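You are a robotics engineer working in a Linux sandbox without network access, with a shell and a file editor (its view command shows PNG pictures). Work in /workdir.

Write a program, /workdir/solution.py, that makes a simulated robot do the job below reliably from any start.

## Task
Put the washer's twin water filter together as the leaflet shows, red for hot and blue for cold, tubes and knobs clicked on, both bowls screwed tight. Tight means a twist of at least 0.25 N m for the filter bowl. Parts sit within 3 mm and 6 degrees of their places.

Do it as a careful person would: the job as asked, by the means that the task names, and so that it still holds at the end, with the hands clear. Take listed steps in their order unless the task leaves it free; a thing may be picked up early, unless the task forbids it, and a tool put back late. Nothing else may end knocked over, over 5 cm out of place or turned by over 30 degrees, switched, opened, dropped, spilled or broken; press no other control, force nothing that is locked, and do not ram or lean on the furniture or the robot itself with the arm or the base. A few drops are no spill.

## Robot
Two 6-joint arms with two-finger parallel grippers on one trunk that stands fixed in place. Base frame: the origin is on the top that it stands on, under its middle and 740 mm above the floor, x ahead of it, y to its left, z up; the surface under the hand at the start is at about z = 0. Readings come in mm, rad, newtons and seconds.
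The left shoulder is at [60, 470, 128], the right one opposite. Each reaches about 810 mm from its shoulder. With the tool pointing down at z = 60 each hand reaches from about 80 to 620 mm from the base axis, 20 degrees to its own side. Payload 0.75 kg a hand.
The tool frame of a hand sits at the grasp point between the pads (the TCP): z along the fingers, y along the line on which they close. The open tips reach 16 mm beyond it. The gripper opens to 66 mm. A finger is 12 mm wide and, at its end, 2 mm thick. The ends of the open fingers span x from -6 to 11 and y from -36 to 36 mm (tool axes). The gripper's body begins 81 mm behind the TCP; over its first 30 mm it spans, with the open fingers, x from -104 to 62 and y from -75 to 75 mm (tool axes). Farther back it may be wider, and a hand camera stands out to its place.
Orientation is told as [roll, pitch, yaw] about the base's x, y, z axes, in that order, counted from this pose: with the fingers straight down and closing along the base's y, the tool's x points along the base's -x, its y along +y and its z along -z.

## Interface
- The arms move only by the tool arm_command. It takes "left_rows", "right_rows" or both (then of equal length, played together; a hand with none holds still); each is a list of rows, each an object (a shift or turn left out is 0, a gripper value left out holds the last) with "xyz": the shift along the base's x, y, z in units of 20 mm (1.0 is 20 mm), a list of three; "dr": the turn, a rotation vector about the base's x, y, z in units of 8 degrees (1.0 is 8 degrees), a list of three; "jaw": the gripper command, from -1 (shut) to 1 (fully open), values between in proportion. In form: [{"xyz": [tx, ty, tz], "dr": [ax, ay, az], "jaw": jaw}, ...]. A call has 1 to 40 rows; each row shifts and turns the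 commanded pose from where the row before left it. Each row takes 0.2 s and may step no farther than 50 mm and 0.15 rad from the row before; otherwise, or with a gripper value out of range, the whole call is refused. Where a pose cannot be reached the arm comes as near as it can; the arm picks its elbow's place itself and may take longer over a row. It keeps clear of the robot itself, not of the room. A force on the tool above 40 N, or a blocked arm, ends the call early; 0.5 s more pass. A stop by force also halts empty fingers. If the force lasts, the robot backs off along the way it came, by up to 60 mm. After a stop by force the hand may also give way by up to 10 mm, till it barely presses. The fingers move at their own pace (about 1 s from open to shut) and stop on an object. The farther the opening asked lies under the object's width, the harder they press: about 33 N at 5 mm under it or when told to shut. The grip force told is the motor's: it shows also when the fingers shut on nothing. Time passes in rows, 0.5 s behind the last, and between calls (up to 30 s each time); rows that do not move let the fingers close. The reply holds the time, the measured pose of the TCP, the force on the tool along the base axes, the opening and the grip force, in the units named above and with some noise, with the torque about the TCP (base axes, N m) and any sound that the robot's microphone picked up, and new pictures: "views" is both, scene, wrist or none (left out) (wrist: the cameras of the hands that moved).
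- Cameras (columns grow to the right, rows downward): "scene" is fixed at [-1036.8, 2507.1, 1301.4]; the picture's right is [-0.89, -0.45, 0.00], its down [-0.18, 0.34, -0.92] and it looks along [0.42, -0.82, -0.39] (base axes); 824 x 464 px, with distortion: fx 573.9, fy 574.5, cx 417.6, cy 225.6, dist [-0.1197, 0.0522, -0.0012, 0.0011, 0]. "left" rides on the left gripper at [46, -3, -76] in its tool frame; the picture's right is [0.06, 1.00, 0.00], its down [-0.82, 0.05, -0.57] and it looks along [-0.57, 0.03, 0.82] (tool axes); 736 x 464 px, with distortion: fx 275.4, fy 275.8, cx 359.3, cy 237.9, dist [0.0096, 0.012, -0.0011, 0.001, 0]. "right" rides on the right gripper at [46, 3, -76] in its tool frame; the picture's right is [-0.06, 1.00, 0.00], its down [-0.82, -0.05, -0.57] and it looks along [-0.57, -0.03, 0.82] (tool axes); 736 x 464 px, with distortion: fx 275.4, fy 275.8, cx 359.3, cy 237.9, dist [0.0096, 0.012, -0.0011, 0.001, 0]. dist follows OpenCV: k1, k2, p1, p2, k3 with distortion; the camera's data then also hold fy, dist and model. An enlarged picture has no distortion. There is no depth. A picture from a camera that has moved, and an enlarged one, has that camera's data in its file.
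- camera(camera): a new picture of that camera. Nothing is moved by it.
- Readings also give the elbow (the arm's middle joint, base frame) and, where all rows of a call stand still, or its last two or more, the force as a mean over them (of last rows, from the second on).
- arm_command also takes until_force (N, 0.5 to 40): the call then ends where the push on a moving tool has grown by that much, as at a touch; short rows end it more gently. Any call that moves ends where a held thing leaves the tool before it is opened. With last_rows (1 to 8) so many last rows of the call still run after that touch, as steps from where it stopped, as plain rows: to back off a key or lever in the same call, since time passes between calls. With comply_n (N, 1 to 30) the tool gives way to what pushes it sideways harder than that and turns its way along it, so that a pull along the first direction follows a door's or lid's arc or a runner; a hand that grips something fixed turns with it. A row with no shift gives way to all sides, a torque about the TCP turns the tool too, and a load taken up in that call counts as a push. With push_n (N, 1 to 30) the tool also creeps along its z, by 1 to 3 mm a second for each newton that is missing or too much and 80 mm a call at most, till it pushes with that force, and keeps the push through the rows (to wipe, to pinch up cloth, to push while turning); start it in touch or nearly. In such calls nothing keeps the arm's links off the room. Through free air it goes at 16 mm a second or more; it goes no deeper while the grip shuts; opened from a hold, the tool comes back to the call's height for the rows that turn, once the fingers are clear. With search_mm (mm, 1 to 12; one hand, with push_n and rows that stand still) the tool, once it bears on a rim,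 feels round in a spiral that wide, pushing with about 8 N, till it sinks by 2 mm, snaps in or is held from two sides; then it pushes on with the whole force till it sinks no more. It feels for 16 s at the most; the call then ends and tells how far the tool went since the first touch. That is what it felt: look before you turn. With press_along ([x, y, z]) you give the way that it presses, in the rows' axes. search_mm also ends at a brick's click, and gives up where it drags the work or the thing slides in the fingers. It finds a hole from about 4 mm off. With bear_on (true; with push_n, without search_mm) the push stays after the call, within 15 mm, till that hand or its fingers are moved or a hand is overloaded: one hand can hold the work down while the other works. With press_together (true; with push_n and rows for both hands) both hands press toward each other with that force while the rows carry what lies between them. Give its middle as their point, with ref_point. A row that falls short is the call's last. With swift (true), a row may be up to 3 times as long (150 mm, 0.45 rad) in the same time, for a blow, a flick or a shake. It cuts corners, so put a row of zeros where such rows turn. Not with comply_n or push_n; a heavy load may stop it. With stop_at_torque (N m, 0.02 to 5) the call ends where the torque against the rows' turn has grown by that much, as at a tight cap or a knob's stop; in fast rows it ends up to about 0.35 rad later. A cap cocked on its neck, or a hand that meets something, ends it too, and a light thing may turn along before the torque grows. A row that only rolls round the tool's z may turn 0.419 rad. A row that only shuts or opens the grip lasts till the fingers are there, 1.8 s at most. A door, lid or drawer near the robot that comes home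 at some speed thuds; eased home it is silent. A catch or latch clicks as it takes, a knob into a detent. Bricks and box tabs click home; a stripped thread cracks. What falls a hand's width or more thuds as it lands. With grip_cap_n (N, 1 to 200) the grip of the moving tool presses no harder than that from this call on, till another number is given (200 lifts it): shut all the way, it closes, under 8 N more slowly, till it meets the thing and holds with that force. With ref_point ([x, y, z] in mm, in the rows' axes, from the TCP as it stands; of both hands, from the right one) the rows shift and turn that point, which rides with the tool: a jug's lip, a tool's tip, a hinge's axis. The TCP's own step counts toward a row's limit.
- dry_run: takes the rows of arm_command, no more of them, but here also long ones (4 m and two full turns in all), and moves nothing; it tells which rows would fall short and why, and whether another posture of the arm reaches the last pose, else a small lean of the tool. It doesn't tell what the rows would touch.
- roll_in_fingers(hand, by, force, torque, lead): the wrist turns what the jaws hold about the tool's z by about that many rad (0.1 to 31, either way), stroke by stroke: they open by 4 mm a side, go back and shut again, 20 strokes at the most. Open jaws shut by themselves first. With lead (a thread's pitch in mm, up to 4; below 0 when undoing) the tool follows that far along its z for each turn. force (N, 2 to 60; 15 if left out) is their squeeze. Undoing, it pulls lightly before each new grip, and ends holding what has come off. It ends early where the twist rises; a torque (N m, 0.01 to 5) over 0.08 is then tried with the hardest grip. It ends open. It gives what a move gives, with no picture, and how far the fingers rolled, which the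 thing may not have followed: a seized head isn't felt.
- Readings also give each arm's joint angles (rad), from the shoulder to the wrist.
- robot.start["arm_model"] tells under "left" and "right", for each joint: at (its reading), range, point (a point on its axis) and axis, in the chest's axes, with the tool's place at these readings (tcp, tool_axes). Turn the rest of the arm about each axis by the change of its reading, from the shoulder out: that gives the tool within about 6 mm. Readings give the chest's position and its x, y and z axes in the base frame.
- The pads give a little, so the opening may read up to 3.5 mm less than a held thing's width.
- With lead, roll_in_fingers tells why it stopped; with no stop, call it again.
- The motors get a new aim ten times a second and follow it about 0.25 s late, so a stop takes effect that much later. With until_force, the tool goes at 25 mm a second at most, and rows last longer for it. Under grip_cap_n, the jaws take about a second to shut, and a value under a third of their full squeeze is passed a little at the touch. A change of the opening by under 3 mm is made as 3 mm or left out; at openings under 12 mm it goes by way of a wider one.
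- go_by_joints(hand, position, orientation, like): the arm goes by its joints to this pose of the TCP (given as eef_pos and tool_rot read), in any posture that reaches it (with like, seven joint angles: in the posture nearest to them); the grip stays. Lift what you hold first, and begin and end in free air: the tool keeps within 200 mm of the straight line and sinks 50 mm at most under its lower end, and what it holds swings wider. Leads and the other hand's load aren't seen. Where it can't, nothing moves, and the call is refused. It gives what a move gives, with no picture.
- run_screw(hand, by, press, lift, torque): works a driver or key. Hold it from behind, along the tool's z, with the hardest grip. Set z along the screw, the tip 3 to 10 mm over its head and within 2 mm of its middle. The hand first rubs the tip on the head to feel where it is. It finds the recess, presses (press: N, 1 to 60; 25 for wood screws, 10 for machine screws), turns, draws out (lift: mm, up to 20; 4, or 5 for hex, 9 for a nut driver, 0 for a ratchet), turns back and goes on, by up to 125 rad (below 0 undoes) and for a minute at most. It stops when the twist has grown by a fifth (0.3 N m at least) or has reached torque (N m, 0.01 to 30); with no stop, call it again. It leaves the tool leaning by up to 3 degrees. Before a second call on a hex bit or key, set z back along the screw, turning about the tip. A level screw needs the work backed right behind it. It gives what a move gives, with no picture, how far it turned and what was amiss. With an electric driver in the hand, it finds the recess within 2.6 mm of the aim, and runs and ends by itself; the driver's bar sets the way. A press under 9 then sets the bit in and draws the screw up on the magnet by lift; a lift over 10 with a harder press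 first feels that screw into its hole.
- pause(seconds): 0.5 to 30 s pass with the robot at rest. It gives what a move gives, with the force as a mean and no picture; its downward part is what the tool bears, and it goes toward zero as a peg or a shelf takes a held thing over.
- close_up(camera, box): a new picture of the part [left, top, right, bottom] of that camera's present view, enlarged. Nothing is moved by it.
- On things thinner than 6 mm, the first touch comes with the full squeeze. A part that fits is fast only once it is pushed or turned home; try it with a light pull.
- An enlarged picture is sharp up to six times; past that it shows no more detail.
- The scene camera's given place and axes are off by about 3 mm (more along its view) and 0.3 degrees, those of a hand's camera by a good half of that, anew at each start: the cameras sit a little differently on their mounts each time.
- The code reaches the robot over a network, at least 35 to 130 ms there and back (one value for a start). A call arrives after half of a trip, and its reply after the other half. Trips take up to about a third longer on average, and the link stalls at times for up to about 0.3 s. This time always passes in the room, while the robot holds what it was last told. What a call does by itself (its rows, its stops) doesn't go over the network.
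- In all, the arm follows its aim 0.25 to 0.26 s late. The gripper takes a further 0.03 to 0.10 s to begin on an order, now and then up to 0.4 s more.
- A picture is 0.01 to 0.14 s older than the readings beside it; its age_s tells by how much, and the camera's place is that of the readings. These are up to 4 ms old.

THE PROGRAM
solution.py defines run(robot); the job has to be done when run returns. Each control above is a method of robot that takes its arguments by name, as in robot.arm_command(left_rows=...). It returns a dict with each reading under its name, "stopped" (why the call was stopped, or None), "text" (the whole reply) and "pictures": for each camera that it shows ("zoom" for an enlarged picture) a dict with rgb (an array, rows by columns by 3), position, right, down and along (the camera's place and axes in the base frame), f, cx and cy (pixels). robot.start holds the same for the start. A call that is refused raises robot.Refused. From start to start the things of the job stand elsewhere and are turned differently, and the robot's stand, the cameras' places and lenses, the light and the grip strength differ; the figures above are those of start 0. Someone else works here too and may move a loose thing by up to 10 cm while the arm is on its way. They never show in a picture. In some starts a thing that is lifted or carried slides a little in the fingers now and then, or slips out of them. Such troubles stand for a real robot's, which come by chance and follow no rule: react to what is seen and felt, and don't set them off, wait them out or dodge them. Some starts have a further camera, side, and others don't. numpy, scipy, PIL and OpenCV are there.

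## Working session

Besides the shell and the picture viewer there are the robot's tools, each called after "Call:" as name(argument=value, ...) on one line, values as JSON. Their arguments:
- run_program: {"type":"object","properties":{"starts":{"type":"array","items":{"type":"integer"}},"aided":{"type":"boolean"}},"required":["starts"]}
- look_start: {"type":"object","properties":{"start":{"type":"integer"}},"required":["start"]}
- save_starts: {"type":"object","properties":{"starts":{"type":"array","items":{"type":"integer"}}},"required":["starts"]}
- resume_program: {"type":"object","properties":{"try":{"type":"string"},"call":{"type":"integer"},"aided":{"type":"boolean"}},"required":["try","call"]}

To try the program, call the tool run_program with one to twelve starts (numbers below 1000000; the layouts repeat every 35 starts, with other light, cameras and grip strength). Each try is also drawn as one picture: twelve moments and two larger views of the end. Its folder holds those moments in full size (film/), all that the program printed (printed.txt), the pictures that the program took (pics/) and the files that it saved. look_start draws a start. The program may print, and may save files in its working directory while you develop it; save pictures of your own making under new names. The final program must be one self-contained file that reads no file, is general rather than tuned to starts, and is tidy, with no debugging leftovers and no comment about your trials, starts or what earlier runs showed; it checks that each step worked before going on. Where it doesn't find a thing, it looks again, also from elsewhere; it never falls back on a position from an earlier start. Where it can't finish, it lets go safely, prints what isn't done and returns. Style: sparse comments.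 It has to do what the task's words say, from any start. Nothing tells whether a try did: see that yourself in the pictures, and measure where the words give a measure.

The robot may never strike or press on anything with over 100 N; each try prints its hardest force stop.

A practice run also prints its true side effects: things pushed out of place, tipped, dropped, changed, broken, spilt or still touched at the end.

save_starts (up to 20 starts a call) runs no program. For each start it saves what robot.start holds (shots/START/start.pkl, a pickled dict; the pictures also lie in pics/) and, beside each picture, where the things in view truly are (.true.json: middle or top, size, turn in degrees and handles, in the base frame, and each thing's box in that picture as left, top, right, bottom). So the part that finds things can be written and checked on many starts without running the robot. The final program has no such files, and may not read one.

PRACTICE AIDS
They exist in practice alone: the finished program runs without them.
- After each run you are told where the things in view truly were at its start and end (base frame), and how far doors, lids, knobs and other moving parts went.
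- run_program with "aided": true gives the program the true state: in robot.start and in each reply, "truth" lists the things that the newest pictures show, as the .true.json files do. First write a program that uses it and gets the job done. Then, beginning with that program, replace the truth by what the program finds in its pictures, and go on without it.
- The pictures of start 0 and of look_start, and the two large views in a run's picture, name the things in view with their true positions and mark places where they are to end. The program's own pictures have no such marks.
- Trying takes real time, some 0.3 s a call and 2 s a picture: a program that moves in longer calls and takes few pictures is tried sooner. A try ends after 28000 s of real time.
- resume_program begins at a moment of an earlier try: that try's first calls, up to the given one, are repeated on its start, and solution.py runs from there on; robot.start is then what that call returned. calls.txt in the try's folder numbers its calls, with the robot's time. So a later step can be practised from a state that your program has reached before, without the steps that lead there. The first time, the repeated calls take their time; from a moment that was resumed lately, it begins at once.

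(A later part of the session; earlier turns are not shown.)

```bash
cd /workdir && cat src/b_vision.py src/c_parts.py
```

```text
# Colour features, on pictures scaled so that the table is (1, 1, 1). Each peaks on its own material.
RED, BLUE, BRASS = np.array([1.0, -1, 0]), np.array([-1.0, 0, 1]), np.array([1.0, 0, -1])
BLACK, PLATE = np.array([-0.33, -0.33, -0.33]), np.array([-1.0, -0.3, 0.7])
CLEAR, STEEL = 2 * BLUE, np.array([-1.0, -0.5, 0.8])

# A solid is a cylinder: foot, axis, radius, length.
Solid = namedtuple("Solid", "foot axis radius length")
Box = namedtuple("Box", "pose half")
# Outline points with their tangents, the way to the side where the feature is lower, and the feature.
Outline = namedtuple("Outline", "points tangents outward features")


def moved(T, s):
    return Solid(apply(T, s.foot), T[:3, :3] @ s.axis, s.radius, s.length)


def skin(body):
    """Points on a solid or a box."""
    if isinstance(body, Box):
        return apply(body.pose, grid(*[np.linspace(-1, 1, 5)] * 3) * body.half)
    a, z = grid(np.arange(12) * np.pi / 6, np.linspace(0, body.length, 5)).T
    return apply(frame(turn_onto(Z, body.axis), body.foot), np.c_[body.radius * np.cos(a), body.radius * np.sin(a), z])


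def blocked(eye, points, solids, beyond=1.0):
    """Which sight lines from the eye, up to `beyond` times the way to the points, pass through a solid."""
    hit = np.zeros(len(points), bool)
    d = points - eye
    for s in solids:
        e = eye - s.foot
        ez, dz = e @ s.axis, d @ s.axis + 1e-9
        er, dr = e - ez * s.axis, d - dz[:, None] * s.axis
        a, b = (dr * dr).sum(1) + 1e-9, dr @ er
        disc = b * b - a * (er @ er - s.radius ** 2)
        root = np.sqrt(np.maximum(disc, 0))
        ends = np.sort([-ez / dz, (s.length - ez) / dz], axis=0)
        near = np.maximum(np.maximum((-b - root) / a, ends[0]), 0)
        far = np.minimum(np.minimum((-b + root) / a, ends[1]), beyond)
        hit |= (disc > 0) & (near < far)
    return hit


def join(parts):
    return Outline(*(np.concatenate(column) for column in zip(*parts)))


def subset(outline, keep):
    return Outline(*(column[keep] for column in outline))


def segment(a, b, outward, feature, step=4.0):
    a, b = np.array(a, float), np.array(b, float)
    n = max(2, int(norm(b - a) / step))
    ones = np.ones((n, 1))
    return Outline(a + (np.arange(n)[:, None] + 0.5) / n * (b - a), ones * unit(b - a), ones * outward, ones * feature)


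def lathe(profile, eye, step=3.0):
    """Visible edges of a body of revolution about z.

    The profile runs anticlockwise through (radius, height, feature of the face that follows).
    """
    parts, faces = [], []
    for (r0, z0, feature), (r1, z1, _) in zip(profile, profile[1:]):
        faces.append((unit([z1 - z0, r0 - r1]), unit([r1 - r0, z1 - z0]), feature))
    heading, away = np.arctan2(eye[1], eye[0]), np.hypot(eye[0], eye[1]) + 1e-9
    for i, (r, z, _) in enumerate(profile[:-1]):
        normal, along, feature = faces[i]
        if feature is not None and abs(normal[0]) > 1e-6:
            c = (r - (eye[2] - z) * normal[1] / normal[0]) / away
            for a in (heading + np.arccos(c), heading - np.arccos(c)) if abs(c) < 1 else ():
                e = np.array([np.cos(a), np.sin(a), 0])
                r1, z1 = profile[i + 1][:2]
                if np.hypot(r1 - r, z1 - z) > step:
                    parts.append(segment(r * e + z * Z, r1 * e + z1 * Z, normal[0] * e + normal[1] * Z, feature, step))
        if i == 0:
            continue
        a = np.linspace(0, 2 * np.pi, max(12, int(2 * np.pi * r / step)), endpoint=False)
        e = np.c_[np.cos(a), np.sin(a), 0 * a]
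        points, tangents = r * e + z * Z, np.c_[-e[:, 1], e[:, 0], 0 * a]
        pair = faces[i - 1], faces[i]
        front = [((n[0] * e + n[1] * Z) * (eye - points)).sum(1) > 0 for n, _, _ in pair]
        convex = pair[0][1] @ pair[1][0] > 0
        for k, sign in ((0, 1), (1, -1)):
            _, way, own = pair[k]
            other = pair[1 - k][2]
            if own is None:
                continue
            keep = front[k] & ~front[1 - k] & convex
            if other is None:
                keep = keep | (front[0] & front[1])
            outward = sign * (way[0] * e + way[1] * Z)
            parts.append(subset(Outline(points, tangents, outward, np.tile(own, (len(a), 1))), keep))
    return join(parts)


def box_outline(box, eye, feature):
    parts = []
    for a, b in itertools.combinations([X, Y, Z, -X, -Y, -Z], 2):
        front = [n @ apply(inv(box.pose), eye) > abs(n) @ box.half for n in (a, b)]
        if a @ b == 0 and front[0] != front[1]:
            middle, side = (a + b) * box.half, np.cross(a, b) * (box.half - 2)
            parts.append(carried(box.pose, segment(middle - side, middle + side, unit(a + b), feature, 2)))
    return join(parts)


def carried(T, outline):
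    R = T[:3, :3]
    return Outline(apply(T, outline.points), outline.tangents @ R.T, outline.outward @ R.T, outline.features)


# The manifold's frame lies under the middle of its plate, x towards COLD, y away from the labels.
HEAD, VALVE = 58.0, 128.0
NECK_TOP, STEM_TOP = 61.0, 59.0
SIDES = {"red": -1, "blue": 1}
LABEL = (32.5, 147.5, -56.4, -35.4)


def brass_solids():
    solids = []
    for s in (-1, 1):
        solids += [Solid(np.array([s * HEAD, 0, 10]), Z, 31, 29.5), Solid(np.array([s * HEAD, 0, 39]), Z, 23.6, 22),
                   Solid(np.array([s * VALVE, 0, 10]), Z, 15.9, 25), Solid(np.array([s * VALVE, 0, 35]), Z, 10, 11),
                   Solid(np.array([s * HEAD, 0, 25.2]), s * X, 11.3, 100),
                   Solid(np.array([s * HEAD, 0, 25.2]), Y, 11.3, 58)]
    return solids


BRASS_SOLIDS = brass_solids()


def manifold_outline(eye):
    plate, brass = [], []
    for n, half, across in ((X, 160, 60), (-X, 160, 60), (Y, 60, 160), (-Y, 60, 160)):
        middle = n * (half - 0.6) + Z * (0.6 if eye @ n > half else 9.4)
        side = np.cross(Z, n) * (across - 3)
        plate.append(segment(middle - side, middle + side, unit(n + (-Z if eye @ n > half else Z)), PLATE, 5))
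    u0, u1, v0, v1 = LABEL
    for s, feature in ((-1, RED), (1, BLUE)):
        a, b, c, d = (np.array([s * u, v, 10.2]) for u, v in ((u0, v0), (u1, v0), (u1, v1), (u0, v1)))
        plate += [segment(a, b, -Y, feature, 3), segment(b, c, s * X, feature, 2),
                  segment(c, d, Y, feature, 3), segment(d, a, -s * X, feature, 2)]
    for s in BRASS_SOLIDS:
        T = frame(turn_onto(Z, s.axis), s.foot)
        profile = [(0, 0, BRASS), (s.radius, 0, BRASS), (s.radius, s.length, BRASS), (0, s.length, None)]
        brass.append(carried(T, lathe(profile, apply(inv(T), eye))))
    plate, brass = join(plate), join(brass)
    slim = [Solid(s.foot + 0.5 * s.axis, s.axis, s.radius - 0.5, s.length - 1) for s in BRASS_SOLIDS]
    wide = [s._replace(radius=s.radius + 1) for s in BRASS_SOLIDS]
    return join([subset(plate, ~blocked(eye, plate.points, wide)),
                 subset(brass, ~blocked(eye, brass.points, slim, 3))])


def finger(points, side, opening):
    return (np.array(points, float) + [0, opening / 2, 0]) * [1, side, 1]


FINGER_SHADOW = [(9.3, -0.5, 16.8), (-1.4, -0.3, 16.8), (-36, 9.4, -78), (-36, 300, -78), (25.9, 300, -43),
                 (25.9, 17, -43)]
FINGER_EDGES = [((9.93, 1.2, 12.87), (18.24, 20.97, -30.34), X + Z), ((7.4, -0.1, 16.63), (1.5, -0.15, 16.63), -Y),
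                ((-3.08, 0.36, 12.09), (-26.3, 6.87, -51.44), -Y)]


def finger_outline(opening):
    return join([segment(*finger((a, b), side, opening), outward * [1, side, 1], BLACK, 1.5)
                 for a, b, outward in FINGER_EDGES for side in (-1, 1)])


Fit = namedtuple("Fit", "pose support seen information")


class Shot:
    """A hand camera's picture. Poses of models are given in the camera's frame."""

    def __init__(self, picture, mount, opening):
        self.image = cv2.GaussianBlur(picture["rgb"].astype(np.float32), (0, 0), 0.8)
        self.focal = np.array([picture["f"], picture.get("fy", picture["f"])], float)
        self.centre = np.array([picture["cx"], picture["cy"]], float)
        self.dist = np.array(picture.get("dist", np.zeros(5)), float)
        self.free = np.ones(self.image.shape[:2], np.uint8)
        for side in (-1, 1):
            corners = self.pinhole(apply(inv(mount), finger(FINGER_SHADOW, side, opening)))
            cv2.fillPoly(self.free, [np.round(corners).astype(np.int32)], 0)
        self.free = cv2.erode(self.free, np.ones((7, 7), np.uint8), borderValue=0)

    def pinhole(self, P):
        return P[:, :2] / np.maximum(P[:, 2:], 1) * self.focal + self.centre

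    def project(self, P):
        P = np.reshape(P, (-1, 3))
        x, y = np.clip(P[:, :2] / np.maximum(P[:, 2:], 1e-3), -3, 3).T
        k1, k2, p1, p2, k3 = self.dist
        r = x * x + y * y
        gain = 1 + r * (k1 + r * (k2 + r * k3))
        u = x * gain + 2 * p1 * x * y + p2 * (r + 2 * x * x)
        v = y * gain + p1 * (r + 2 * y * y) + 2 * p2 * x * y
        return np.c_[u, v] * self.focal + self.centre

    def rays(self, pixels):
        K = np.array([[self.focal[0], 0, self.centre[0]], [0, self.focal[1], self.centre[1]], [0, 0, 1]])
        xy = cv2.undistortPoints(np.array(pixels, float).reshape(-1, 1, 2), K, self.dist).reshape(-1, 2)
        return unit(np.c_[xy, np.ones(len(xy))])

    @staticmethod
    def sample(image, pixels, mode=cv2.INTER_LINEAR):
        grid = np.float32(pixels if pixels.ndim == 3 else pixels[:, None])
        values = cv2.remap(image, grid, None, mode, borderValue=0)
        return values if pixels.ndim == 3 else values[:, 0]

    def shows(self, P):
        return (self.sample(self.free, self.project(P), cv2.INTER_NEAREST) > 0) & (np.reshape(P, (-1, 3))[:, 2] > 15)

    def edges(self, outline_of, pose, reach, solids=(), least=0.02):
        """The model's outline points in view, their normals in the picture, and where an edge was found on each."""
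        eye = inv(pose)[:3, 3]
        outline = outline_of(eye)
        P = apply(pose, outline.points)
        if len(P):
            keep = self.shows(P) & ~blocked(np.zeros(3), P, solids)
            outline, P = subset(outline, keep), P[keep]
        if len(P) < 5:
            return None
        at = self.project(P)
        tangent = unit(self.project(P + 0.1 * outline.tangents @ pose[:3, :3].T) - at)
        normal = np.c_[tangent[:, 1], -tangent[:, 0]]
        normal *= np.sign(((self.project(P + 0.1 * outline.outward @ pose[:3, :3].T) - at) * normal).sum(1))[:, None]
        steps = np.arange(-reach - 1.5, reach + 1.6, 0.5)
        lines = at[:, None] + normal[:, None] * steps[:, None]
        colours = sum(self.sample(self.image, lines + k * tangent[:, None]) for k in (-1.2, 0, 1.2)) / 3
        values = (colours * outline.features[:, None]).sum(2)
        fall = (values[:, :-4] - values[:, 4:]) / 2
        fall *= self.sample(self.free, lines[:, 2:-2], cv2.INTER_NEAREST)
        before, here, after, steps = fall[:, :-2], fall[:, 1:-1], fall[:, 2:], steps[3:-3]
        merit = np.where((here >= before) & (here > after), here, 0) * np.exp(-0.7 * (steps / reach) ** 2)
        rows, best = np.arange(len(P)), merit.argmax(1)
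        a, b, c = before[rows, best], here[rows, best], after[rows, best]
        gap = steps[best] + 0.25 * np.clip((a - c) / (a - 2 * b + c - 1e-9), -1, 1)
        strength = np.where(merit[rows, best] > 0, np.clip(b / least - 1, 0, 1), 0)
        return outline.points, normal, at + normal * gap[:, None], strength

    def align(self, outline_of, pose, prior, reaches, solids=(), least=0.02, start=None):
        """Moves a model from `start` onto the picture's edges; `prior` ties it to `pose` in its own axes."""
        expected, pose = pose, pose if start is None else start
        for reach in reaches:
            found = self.edges(outline_of, pose, reach, solids, least)
            if found is None:
                return Fit(expected, 0.0, 0, np.zeros((6, 6)))
            points, normal, target, strength = found
            for scale in (0.6 * reach, 0.4 * reach, 0.3 * reach):
                P = apply(pose, points)
                miss = ((self.project(P) - target) * normal).sum(1)
                pull = np.c_[normal, -(normal * P[:, :2]).sum(1) / P[:, 2]] * self.focal[0] / P[:, 2:] @ pose[:3, :3]
                J = np.c_[pull, np.cross(points, pull)]
                weight = strength / (1 + (miss / scale) ** 2) ** 2 / (1 + 0.1 * reach ** 2)
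                information = J.T @ (J * weight[:, None])
                away = offset(inv(expected) @ pose)
                pose = pose @ nudge(-np.linalg.solve(information + prior, J.T @ (weight * miss) + prior @ away))
        return Fit(pose, float(np.mean(strength * (np.abs(miss) < 1.2))), len(points), information)

    def draw(self, outline_of, pose, prior, solids, least, tries):
        """The best few of many poses drawn from the prior, each with the contrast across its outline."""
        outline = outline_of(inv(pose)[:3, 3])
        outline = subset(outline, ~blocked(np.zeros(3), apply(pose, outline.points), solids))
        if len(outline.points) < 5:
            return []
        outline = subset(outline, np.linspace(0, len(outline.points) - 1, 80).astype(int))
        moves = np.random.default_rng(0).standard_normal((tries, 6)) @ np.linalg.inv(np.linalg.cholesky(prior))
        turns = pose[:3, :3] @ Rotation.from_rotvec(moves[:, 3:]).as_matrix()
        sides = np.r_[outline.points - 1.5 * outline.outward, outline.points + 2 * outline.outward]
        pixels = self.project(sides @ turns.transpose(0, 2, 1) + apply(pose, moves[:, :3])[:, None])
        pixels = pixels.reshape(tries, -1, 2)
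        inner, outer = np.split(self.sample(self.image, pixels), 2, axis=1)
        free = np.minimum(*np.split(self.sample(self.free, pixels, cv2.INTER_NEAREST), 2, axis=1))
        scores = (np.clip(((inner - outer) * outline.features).sum(2) / (8 * least), -0.3, 1) * free).sum(1)
        return [(scores[k], pose, pose @ nudge(moves[k])) for k in np.argsort(-scores)[:4]]

    def lock(self, outline_of, poses, prior, solids=(), least=0.02, tries=2000):
        """Like align, but for several guesses, and starting from the best of many poses round them."""
        drawn = [d for pose in poses for d in self.draw(outline_of, pose, prior, solids, least, tries // len(poses))]
        drawn = [(0, poses[0], poses[0])] + sorted(drawn, key=lambda d: -d[0])[:4]
        fits = [self.align(outline_of, pose, prior, (5, 3, 2, 2), solids, least, start) for _, pose, start in drawn]
        return max(fits, key=lambda fit: fit.support * np.sqrt(fit.seen))

    def clear_of(self, clouds):
        """The free pixels that none of these convex clouds of points covers."""
        free = self.free.copy()
        for cloud in clouds:
            ahead = cloud[cloud[:, 2] > 0.25 * np.linalg.norm(cloud, axis=1)]
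            if len(ahead) > 2:
                cv2.fillConvexPoly(free, cv2.convexHull(np.int32(self.project(ahead))), 0)
        return cv2.erode(free, np.ones((5, 5), np.uint8))


# Each part stands on its own origin, z up as it sits in the filter. It is pinched from above at the height `grip`
# with the force `squeeze`, and fitted with the hand leaning `lean` degrees at most. It meets what it goes over at
# the height `entry` and ends at `seat`.
Kind = namedtuple("Kind", "name radius length grip squeeze lean entry seat")
SEAL = Kind("seal", 28.8, 9.0, 10.5, 20, 15, 61.0, 40.5)
TUBE = Kind("tube", 8.0, 84.0, 50.0, 200, 15, 56.5, 40.5)
CARTRIDGE = Kind("cartridge", 19.0, 68.0, 56.0, 15, 30, 126.0, 40.5)
BOWL = Kind("bowl", 28.5, 91.0, 72.0, 200, 0, 126.0, 48.5)
KNOB = Kind("knob", 18.0, 21.0, 15.0, 200, 15, 59.0, 46.0)
BLOCK = Kind("block", 35.0, 22.0, *[None] * 5)
PAINTS = {"red": RED, "blue": BLUE}
SEAL_WALL = 26.6


def profile_of(kind, colour):
    own = PAINTS.get(colour, BLACK)
    if kind is SEAL:
        ring = [(24.4, 1), (25.4, 0), (27.8, 0), (28.8, 1), (28.8, 8), (27.8, 9), (25.4, 9), (24.4, 8)]
        return [(r, z, own) for r, z in ring + ring[:2]]
    if kind is TUBE:
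        return [(0, 0, STEEL), (8, 0, STEEL), (8, 78, STEEL), (5, 84, STEEL), (0, 84, None)]
    if kind is CARTRIDGE:
        return [(0, 0, own), (19, 0, own), (19, 7, None), (19, 61, own), (19, 68, own), (9.3, 68, None),
                (9.3, 50, None)]
    if kind is BOWL:
        return [(24, 0, own), (28.7, 0, own), (28.7, 14.3, own), (27.7, 14.3, CLEAR), (27.7, 79.3, CLEAR),
                (25.8, 88.7, CLEAR), (22.4, 91, CLEAR), (0, 91, None)]
    return [(4, 6, None), (4, 0, own), (8, 0, own), (8, 7.5, own), (17.6, 7.5, own), (17.6, 19, own), (15.6, 21, own),
            (0, 21, None)]


def dot_outline(eye):
    """The rims of the tube's black dots; from near by they tell more than its shiny wall."""
    row, column, a = grid(np.arange(8), np.arange(8), np.arange(6) * np.pi / 3).T
    around = (column + row / 2) * np.pi / 4
    normal = np.c_[np.cos(around), np.sin(around), 0 * a]
    side, middle = np.cross(Z, normal), 7.9 * normal + np.outer(23 + 7 * row, Z)
    outward = np.cos(a)[:, None] * side + np.outer(np.sin(a), Z)
    outline = Outline(middle + 1.5 * outward, np.cross(normal, outward), outward, np.tile(BLACK, (len(a), 1)))
    return subset(outline, (unit(eye - middle) * normal).sum(1) > 0.45 * np.sin(angle(eye - 46 * Z, Z)))


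class Thing:
    """A part or a block. A tube that stands in a block goes where that goes."""

    def __init__(self, kind, colour, pose, block=None):
        self.kind, self.colour, self.own_pose, self.block = kind, colour, pose, block

    def __str__(self):
        return f"{self.colour or ''} {self.kind.name}".strip()

    @property
    def pose(self):
        return self.block.pose if self.block else self.own_pose

    @pose.setter
    def pose(self, pose):
        self.own_pose, self.block = pose, None

    @property
    def centre(self):
        return apply(self.pose, Z * self.kind.length / 2)

    @property
    def axis(self):
        return self.pose[:3, 2]

    @property
    def solid(self):
        return Solid(self.pose[:3, 3], self.axis, self.kind.radius, self.kind.length)

    def outline(self, eye):
        if self.kind is BLOCK:
            return box_outline(Box(frame(p=11 * Z), np.array([26, 26, 11])), eye, BRASS)
        if self.kind is TUBE and norm(eye - 46 * Z) < 150:
            return dot_outline(eye)
        outline = lathe(profile_of(self.kind, self.colour), eye, 2.0)
        core = {BOWL: [Solid(Z, Z, 26, 84)], KNOB: [Solid(8 * Z, Z, 17, 10)]}.get(self.kind, [])
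        return subset(outline, ~blocked(eye, outline.points, core))

    def move(self, pose):
        """Takes on a pose; a round part keeps its turn about its own axis."""
        turn = pose[:3, :3] if self.kind is BLOCK else turn_onto(self.axis, pose[:3, 2]) @ self.pose[:3, :3]
        self.pose = frame(turn, pose[:3, 3])

    def leeway(self, point, *sigmas):
        """A prior on the pose, from shifts along and turns about the outer axes through a point."""
        cover = np.linalg.inv(about(inv(self.pose) @ frame(p=point), spread(*sigmas)))
        cover[5, 5] += (20 * DEG if self.kind is TUBE else 0) ** 2
        return np.linalg.inv(cover)
```

```bash
cd /workdir && cat src/c_search.py src/f_space.py src/f_world.py
```

```text
def ramp(value, low, high):
    return np.clip((value - low) / (high - low), 0, 1)


@functools.lru_cache(20)
def materials(shot):
    """How much each pixel looks like each material, from 0 to 1."""
    r, g, b = cv2.split(cv2.GaussianBlur(shot.image, (0, 0), 0.6) + 0.04)
    light, cool = (r + g + b) / 3, b / r
    around = cv2.morphologyEx(light, cv2.MORPH_CLOSE, np.ones((21, 21), np.uint8))
    red, blue = ramp(r / g, 1.8, 2.3) * ramp(b / g, 0.7, 0.9), ramp(cool, 1.8, 2.3)
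    maps = {"red": red, "blue": blue,
            "brass": ramp(b / g, 0.8, 0.65) * ramp(r / g, 2.0, 1.7),
            "wood": ramp(cool, 0.8, 0.72) * ramp(r / g, 1.08, 1.13) * ramp(r / g, 1.6, 1.45),
            "dark": ramp(light / around, 0.76, 0.66) * ramp(np.abs(np.log(cool / 1.05)), 0.3, 0.2),
            "paper": ramp(cool, 1.04, 1.09) * ramp(cool, 1.24, 1.18) * ramp(light, 0.75, 0.9),
            "grey": ramp(cool, 1.1, 1.2) * (1 - blue),
            "table": ramp(np.abs(np.log(cool)), 0.16, 0.1) * ramp(light, 0.3, 0.42)}
    return {name: np.float32(value * shot.free) for name, value in maps.items()}


# A shot with the camera's pose and the robot's own bodies as they stood.
View = namedtuple("View", "shot camera robot")


def search_manifold(view):
    """The manifold's rough place in the base frame, from a top view of the picture."""
    cell, corner, half = 5.0, np.array([-250.0, -600.0]), 38
    points = apply(inv(view.camera), grid(np.arange(190), np.arange(240), [2]) * cell + np.r_[corner, 0])
    seen = materials(view.shot)
    layers = cv2.merge([seen["red"], seen["blue"], seen["grey"] + seen["brass"] - seen["table"]])
    top = view.shot.sample(cv2.GaussianBlur(layers, (0, 0), 1.5), view.shot.project(points).reshape(240, 190, 2))
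    top *= (points[:, 2] > 20).reshape(240, 190, 1)
    dx, dy = np.meshgrid(*[np.arange(-half, half + 1) * cell] * 2)
    best = (-np.inf, None)
    for yaw in np.arange(0, 360, 4) * DEG:
        u, v = dx * np.cos(yaw) + dy * np.sin(yaw), dy * np.cos(yaw) - dx * np.sin(yaw)
        label = (abs(u) > LABEL[0]) & (abs(u) < LABEL[1]) & (v > LABEL[2]) & (v < LABEL[3])
        plate, rim = (abs(u) < 160) & (abs(v) < 60), (abs(u) < 175) & (abs(v) < 75)
        template = np.dstack([6 * (label & (u < 0)), 6 * (label & (u > 0)), (plate & ~label) - 0.7 * (rim & ~plate)])
        _, score, _, at = cv2.minMaxLoc(cv2.matchTemplate(top, np.float32(template), cv2.TM_CCORR))
        if score > best[0]:
            best = score, frame(rot(Z * yaw), np.r_[corner + (np.array(at) + half) * cell, 0])
    return best[1]


LEAFLET_FACE = frame(rot(-X * 30 * DEG))


def search_leaflet(views):
    """The leaflet with its stand, as a box. It leans back and faces the robot from the far side of the table."""
    u, h = np.linspace(-195, 195, 14), np.linspace(20, 230, 8)
    inner = apply(LEAFLET_FACE, np.r_[grid(u, [0], [8, 25]), grid([-202, -185, 185, 202], [0], h)])
    outer = np.r_[grid(u, [-8, -25], [0]), apply(LEAFLET_FACE, grid([-235, -218, 218, 235], [0], h))]
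    papers = [cv2.GaussianBlur(materials(view.shot)["paper"] - 0.5 * view.shot.free, (0, 0), 2) for view in views]

    def score(x, y, yaw):
        places, total = grid(x, y, [0]), 0
        points = (np.r_[inner, outer] @ rot(Z * yaw).T + places[:, None]).reshape(-1, 3)
        for view, paper in zip(views, papers):
            P = apply(inv(view.camera), points)
            pixels = view.shot.project(P).reshape(len(places), -1, 2)
            total = total + view.shot.sample(paper, pixels) * (P[:, 2] > 20).reshape(len(places), -1)
        total = np.subtract(*np.split(total, 2, axis=1)).mean(1)
        return total.max(), *places[total.argmax(), :2], yaw

    best = max(score(np.arange(280, 680, 20), np.arange(-320, 321, 20), yaw) for yaw in np.arange(-114, -65, 8) * DEG)
    fine = np.arange(-20, 21, 4)
    merit, x, y, yaw = max(score(best[1] + fine, best[2] + fine, best[3] + k * DEG) for k in range(-6, 7))
    middle = frame(rot(Z * yaw), (x, y, 0)) @ LEAFLET_FACE @ frame(p=(0, 145, 153))
    return [Box(middle, np.array([216, 150, 158]))] if merit > 0.5 else []


# For each material: the kinds that show it, with the height along the part of the middle of that patch.
MARKS = {"wood": [(BLOCK, 16)], "red": [(KNOB, 15), (CARTRIDGE, 65)], "blue": [(KNOB, 15), (CARTRIDGE, 65)],
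         "grey": [(BOWL, 52)], "dark": [(SEAL, 5), (TUBE, 45)]}
# The tilts at which each kind can rest, the usual one first.
TILTS = {SEAL: [0], TUBE: [90, 0], CARTRIDGE: [0, 90], BOWL: [90, 0, 180], KNOB: [0, 180, 90, 38], BLOCK: [0]}


def patches(view, material, known):
    """Patches of a material that the known bodies do not explain, by their distance and sight line."""
    shot = view.shot
    clear = shot.clear_of([apply(inv(view.camera), skin(body)) for body in known + view.robot])
    mask = np.uint8(materials(shot)[material] * clear > 0.5)
    _, _, stats, middles = cv2.connectedComponentsWithStats(cv2.morphologyEx(mask, cv2.MORPH_CLOSE, np.ones((3, 3))))
    for pixels, middle in zip(stats[1:, 4], middles[1:]):
        ray = view.camera[:3, :3] @ shot.rays(middle)[0]
        distance = (view.camera[2, 3] - 20) / max(-ray[2], 1e-3)
        x, y, _ = view.camera[:3, 3] + distance * ray
        area = pixels * (distance / shot.focal[0]) ** 2
        if distance < 800 and -130 < x < 700 and abs(y) < 650 and 250 < area < 16000:
            yield distance, ray


def stances(kind, mark, tilt, eye, ray):
    """Poses of a part at rest on the table, tilted by that much, whose mark lies on the sight line."""
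    yaws = range(0, 90, 15) if kind is BLOCK else range(0, 360, 20) if tilt % 180 else [0]
    lowest = np.sin(tilt * DEG) * kind.radius - min(np.cos(tilt * DEG), 0) * kind.length
    for yaw in yaws:
        R = rot(Z * yaw * DEG) @ rot(Y * tilt * DEG)
        yield frame(R, eye + ray * (lowest + mark * R[2, 2] - eye[2]) / ray[2] - mark * R[:, 2])


TRUNK = [Solid(np.zeros(3), Z, 50, 85), Solid(70 * Z, unit([-0.3, 0, 1]), 28, 480),
         Solid(np.array([-130.0, 0, 520]), Z, 70, 200)]
PINCH = np.array([1.5, 0, 10])


def backed(T, distance):
    return shifted(T, -distance * T[:3, 2])


def rod(a, b, radius):
    return Solid(a, unit(b - a), radius, norm(b - a))


def arm_base(arm):
    foot = flat(arm.shoulder)
    return [Solid(foot, Z, 112, 22), Solid(foot, Z, 72, 170), Box(frame(p=foot - 130 * X), np.array([70, 55, 80]))]


def arm_links(arm, q):
    elbow, wrist, T = arm.links(q)
    return [rod(arm.shoulder, elbow, 50), rod(elbow, wrist, 50), rod(apply(T, 17 * Z), apply(T, -230 * Z), 115)]


def gripper_cloud(opening):
    """Points on the gripper in the tool's frame, each with the radius of a ball around it."""
    back, along, out, side = grid([0, 6, 13, 21, 30, 40, 52, 65, 80], [0, 0.5, 1], [0, 1], [-1, 1]).T
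    fingers = np.c_[(10 + 0.18 * back) * along - (3 + 0.36 * back) * (1 - along),
                    side * (opening / 2 + out * (2.5 + 0.42 * back)), 16.6 - back, 0.04 * back]
    face = grid(np.linspace(-100, 58, 11), np.linspace(-71, 71, 10), [-87], [7])
    camera = grid([46, 64], [-18, 0, 18], [-80], [10])
    housing = grid(np.linspace(-80, 40, 4), [-52, 0, 52], [-112, -145], [28])
    return np.vstack([fingers, face, camera, housing])


def distances(points, obstacle):
    if isinstance(obstacle, Box):
        beyond = np.abs(apply(inv(obstacle.pose), points)) - obstacle.half
    else:
        e = points - obstacle.foot
        z = e @ obstacle.axis
        beyond = np.c_[np.sqrt(np.maximum((e * e).sum(1) - z * z, 0)) - obstacle.radius,
                       np.maximum(-z, z - obstacle.length)]
    return np.sqrt((np.maximum(beyond, 0) ** 2).sum(1)) + np.minimum(beyond.max(1), 0)


class Space:
    """Clearances of one arm, and of what it holds, among obstacles."""

    def __init__(self, arm, obstacles, opening, load=None):
        self.arm, self.obstacles, self.cloud = arm, obstacles, gripper_cloud(opening)
        if load is not None:
            self.cloud = np.vstack([self.cloud, np.c_[load, np.zeros(len(load))]])

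    def gap(self, q, low=False):
        """The least clearance. Height counts for less than room; in `low` moves only where it runs out."""
        elbow, wrist, T = self.arm.links(q)
        links = np.linspace(wrist, elbow, 8)
        points = np.vstack([apply(T, self.cloud[:, :3]), links])
        radii = np.r_[self.cloud[:, 3], np.full(len(links), 45)]
        least = (points[:, 2] - radii).min()
        least = min(least, 15 + least / 5)
        if low:
            least = 60 if (points[:, 2] - 2.5 * np.minimum(radii, 7) - np.maximum(radii - 7, 0)).min() > 0 else -1
        outer = np.array([distances(np.vstack([apply(T, -60 * Z), links]), o).min() for o in self.obstacles])
        for k in np.argsort(outer):
            if outer[k] - 170 < min(least, 60):
                least = min(least, (distances(points, self.obstacles[k]) - radii).min())
        return least

    def along(self, poses, slack=0.0):
        """The least clearance over low tool poses; -inf if one is out of reach."""
        qs = [self.arm.solve(T, slack) for T in poses]
        if any(q is None for q in qs) or np.ptp(qs, axis=0).max() > 1.5:
            return -np.inf
        return min(self.gap(q, True) for q in qs)

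    def ways_up(self, q):
        T = self.arm.pose(q)
        lifts = [self.arm.solve(shifted(T, Z * height), 0.05) for height in (40, 100, 170)]
        raised = q.copy()
        raised[1:5] = -0.2, 1.55, q[3], np.clip(q[1] + q[2] + q[4] - 1.35, 0.9, 1.9)
        return [q] + [lift for lift in lifts if lift is not None and np.abs(lift - q).max() < 1] + [raised]

    def leg(self, a, b):
        """Samples of a straight leg in joint space: joint angles, clearances, and their spacing in mm."""
        length = norm((b - a) * [520, 480, 380, 220, 220, 110])
        qs = np.linspace(a, b, int(length / 25) + 2)
        return qs, np.array([self.gap(q) for q in qs]), length / (len(qs) - 1)

    def route(self, start, goal, speed):
        """Joint angles for each row of a roomy way, going slowly where it is tight; None if there is none."""
        nodes = self.ways_up(start) + self.ways_up(goal)[::-1]
        best = [(0.0, [])] + [(np.inf, None)] * (len(nodes) - 1)
        for i, k in itertools.combinations(range(len(nodes)), 2):
            if best[i][0] + 100 * norm(nodes[k] - nodes[i]) < min(best[k][0], best[-1][0]):
                qs, gaps, step = self.leg(nodes[i], nodes[k])
                cost = best[i][0] + 30 + step * np.sum(1 + (np.maximum(40 - gaps[1:], 0) / 12) ** 4)
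                if cost < best[k][0] and gaps[1:].min() > min(2, gaps[0]):
                    best[k] = cost, best[i][1] + [(qs, gaps)]
            if i == 0 and k == len(nodes) - 1 and best[k][1] and best[k][1][0][1].min() > 40:
                break
        if best[-1][1] is None:
            return None
        path = []
        for qs, gaps in best[-1][1]:
            poses = [self.arm.pose(q) for q in qs]
            paces = np.clip(np.minimum(gaps[1:], gaps[:-1]), 12, speed)
            rows = np.cumsum([0] + [steps(A, B, pace, pace / 330) for A, B, pace in zip(poses, poses[1:], paces)])
            at = np.interp(np.linspace(0, rows[-1], int(rows[-1]) + 2)[1:], rows, np.linspace(0, 1, len(qs)))
            path += [qs[0] + t * (qs[-1] - qs[0]) for t in at]
        return path


STEPS = [(kind, colour) for kind in (SEAL, TUBE, CARTRIDGE, BOWL, KNOB) for colour in SIDES]


def seat_of(kind, colour):
    return frame(p=(SIDES[colour] * (VALVE if kind is KNOB else HEAD), 0, kind.seat))


def part_for(kind, colour):
    return kind, colour if kind in (CARTRIDGE, KNOB) else None


class World:
    """What stands on the table, and how it is found in views."""

    def __init__(self):
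        self.calibration, self.found_manifold = Calibration(), False
        self.loose, self.fitted, self.leaflet = [], [], []

    @property
    def manifold(self):
        return self.calibration.manifold()

    def manifold_bodies(self):
        stems = [Solid(s * VALVE * X, Z, 4, STEM_TOP) for s in (-1, 1)]
        bodies = [moved(self.manifold, solid) for solid in BRASS_SOLIDS + stems]
        return bodies + [Box(self.manifold @ frame(p=5 * Z), np.array([160, 60, 5]))] if self.found_manifold else []

    def parts(self, without=None):
        fitted = [Thing(kind, colour, self.manifold @ seat_of(kind, colour)) for kind, colour in self.fitted]
        return fitted + [thing for thing in self.loose if thing is not without]

    def hiding(self, view, thing=None):
        """What may hide a thing, or else the manifold, in the camera's frame."""
        solids = view.robot + [other.solid for other in self.parts(thing) if other.kind not in (BLOCK, SEAL)]
        solids += self.manifold_bodies() if thing else []
        return [moved(inv(view.camera), solid) for solid in solids if isinstance(solid, Solid)]

    def missing(self, held):
        """Kind and colour of each thing that should be on the table and has not been found there."""
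        wanted = [part_for(*step) for step in STEPS if step not in self.fitted] + [(BLOCK, None)] * 2
        for thing in self.loose + held:
            wanted.remove(part_for(thing.kind, thing.colour))
        return wanted

    def match(self, view, thing, poses, play):
        """Fits a resting thing near one of these poses: its pose, the support, and the share of it in view."""
        guess = Thing(thing.kind, None, poses[0])
        prior = guess.leeway(guess.centre, play, play, 0.7, 0.5, 0.5, 8)
        solids = self.hiding(view, thing)
        solids += [moved(inv(view.camera), thing.block.solid._replace(radius=26))] if thing.block else []
        fit = view.shot.lock(thing.outline, [inv(view.camera) @ pose for pose in poses], prior, solids)
        pose = view.camera @ fit.pose
        rests = abs(pose[2, 3] - guess.pose[2, 3]) < 16 and abs(angle(pose[:3, 2], Z) - angle(guess.axis, Z)) < 0.2
        return pose, fit.support * rests, fit.seen / len(thing.outline(inv(fit.pose)[:3, 3]).points)

    def shown(self, view, thing):
        """The share of a thing that a view should show."""
        points = apply(inv(view.camera), skin(thing.solid))
        return np.mean(view.shot.shows(points) & ~blocked(np.zeros(3), points, self.hiding(view, thing)))

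    def confirm(self, views, thing):
        """Measures a thing in the best views of it and gives their support, NaN if no view should show it."""
        rated = [(self.shown(view, thing), norm(view.camera[:3, 3] - thing.centre), view) for view in views]
        rated = sorted([r for r in rated if r[0] > 0.6 and r[1] < 700], key=lambda r: r[1] / r[0] ** 2)[:3]
        fits = [self.match(view, thing, [thing.pose], 7) for _, _, view in rated]
        good = [pose for pose, support, _ in fits if support > 0.55]
        if good and not thing.block:
            thing.move(good[0])
        return np.median([support for _, support, _ in fits]) if fits else np.nan

    def explain(self, views, view, material, ray, wanted):
        """The wanted thing that accounts best for a patch, with its merit."""
        best, colour = (0.5, None), material if material in PAINTS else None
        for kind, mark in MARKS[material]:
            for rank, tilt in enumerate(TILTS[kind] if (kind, colour) in wanted else ()):
                poses = list(stances(kind, mark, tilt, view.camera[:3, 3], ray))
                thing, trust = Thing(kind, colour, poses[0]), 0.85 if rank else 1
                if trust < best[0] or any(distances(thing.centre[None], box) < 0 for box in self.leaflet):
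                    continue
                thing.pose, support, share = self.match(view, thing, poses, 9)
                if support * min(share + 0.4, 1) > 0.5:
                    best = max(best, (trust * self.confirm(views, thing), thing), key=lambda pair: pair[0])
                LOG.append((material, 0, kind.name, tilt, support, best[0], thing.centre))
        return best

    def candidates(self, views, material, wanted):
        """Things that account for the patches of a material, each with its merit."""
        known = [thing.solid for thing in self.parts()]
        known += [Box(self.manifold @ frame(p=(s * 90, -46, 10)), np.array([63, 15, 1])) for s in (-1, 1)]
        known += [] if material in PAINTS else self.leaflet
        known += self.manifold_bodies() if material in ("wood", "grey") else []
        seeds, found = [(*patch, view) for view in views for patch in patches(view, material, known)], []
        for distance, ray, view in sorted(seeds, key=lambda seed: seed[0]):
            eye = view.camera[:3, 3]
            explained = [thing.solid._replace(radius=thing.kind.radius + 8) for _, thing in found]
            if not blocked(eye, np.array([eye + 2 * distance * ray]), explained)[0]:
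                found += [pair for pair in [self.explain(views, view, material, ray, wanted)] if pair[1]]
        return found

    def adopt(self, found, held):
        for merit, thing in sorted(found, key=lambda pair: -pair[0]):
            thing.merit = merit
            alone = all(norm(thing.centre - other.centre) > 20 for other in self.parts())
            if alone and (thing.kind, thing.colour) in self.missing(held):
                self.loose.append(thing)
            else: LOG.append(('extra', 0, thing.kind.name, 0, merit, 0, thing.centre))

    def update(self, views, held):
        """Measures the known things anew and looks for missing ones. One view alone does not rule a thing out."""
        supports = {thing: self.confirm(views, thing) for thing in self.loose if not thing.block}
        doubted = [thing for thing in self.loose if supports[thing.block or thing] < 0.4]
        LOG.extend(('confirm', 0, t.kind.name, 0, s, 0, t.centre) for t, s in supports.items())
        self.loose = [thing for thing in self.loose if thing not in doubted]
        for material, marks in MARKS.items():
            wanted = self.missing(held)
            if any((kind, material if material in PAINTS else None) in wanted for kind, _ in marks):
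                self.adopt(self.candidates(views, material, wanted), held)
            if material == "wood" and (TUBE, None) in wanted:
                tubes = [Thing(TUBE, None, None, thing) for thing in self.loose if thing.kind is BLOCK]
                rated = [(self.confirm(views, tube), tube) for tube in tubes]
                LOG.extend(('intube', 0, 'tube', 0, s, 0, t.centre) for s, t in rated)
                self.adopt([pair for pair in rated if pair[0] > 0.3], held)
        if len(views) == 1:
            self.adopt([(0, thing) for thing in doubted if not thing.block], held)
            self.adopt([(0, thing) for thing in doubted if thing.block in self.loose], held)
LOG=[]
```

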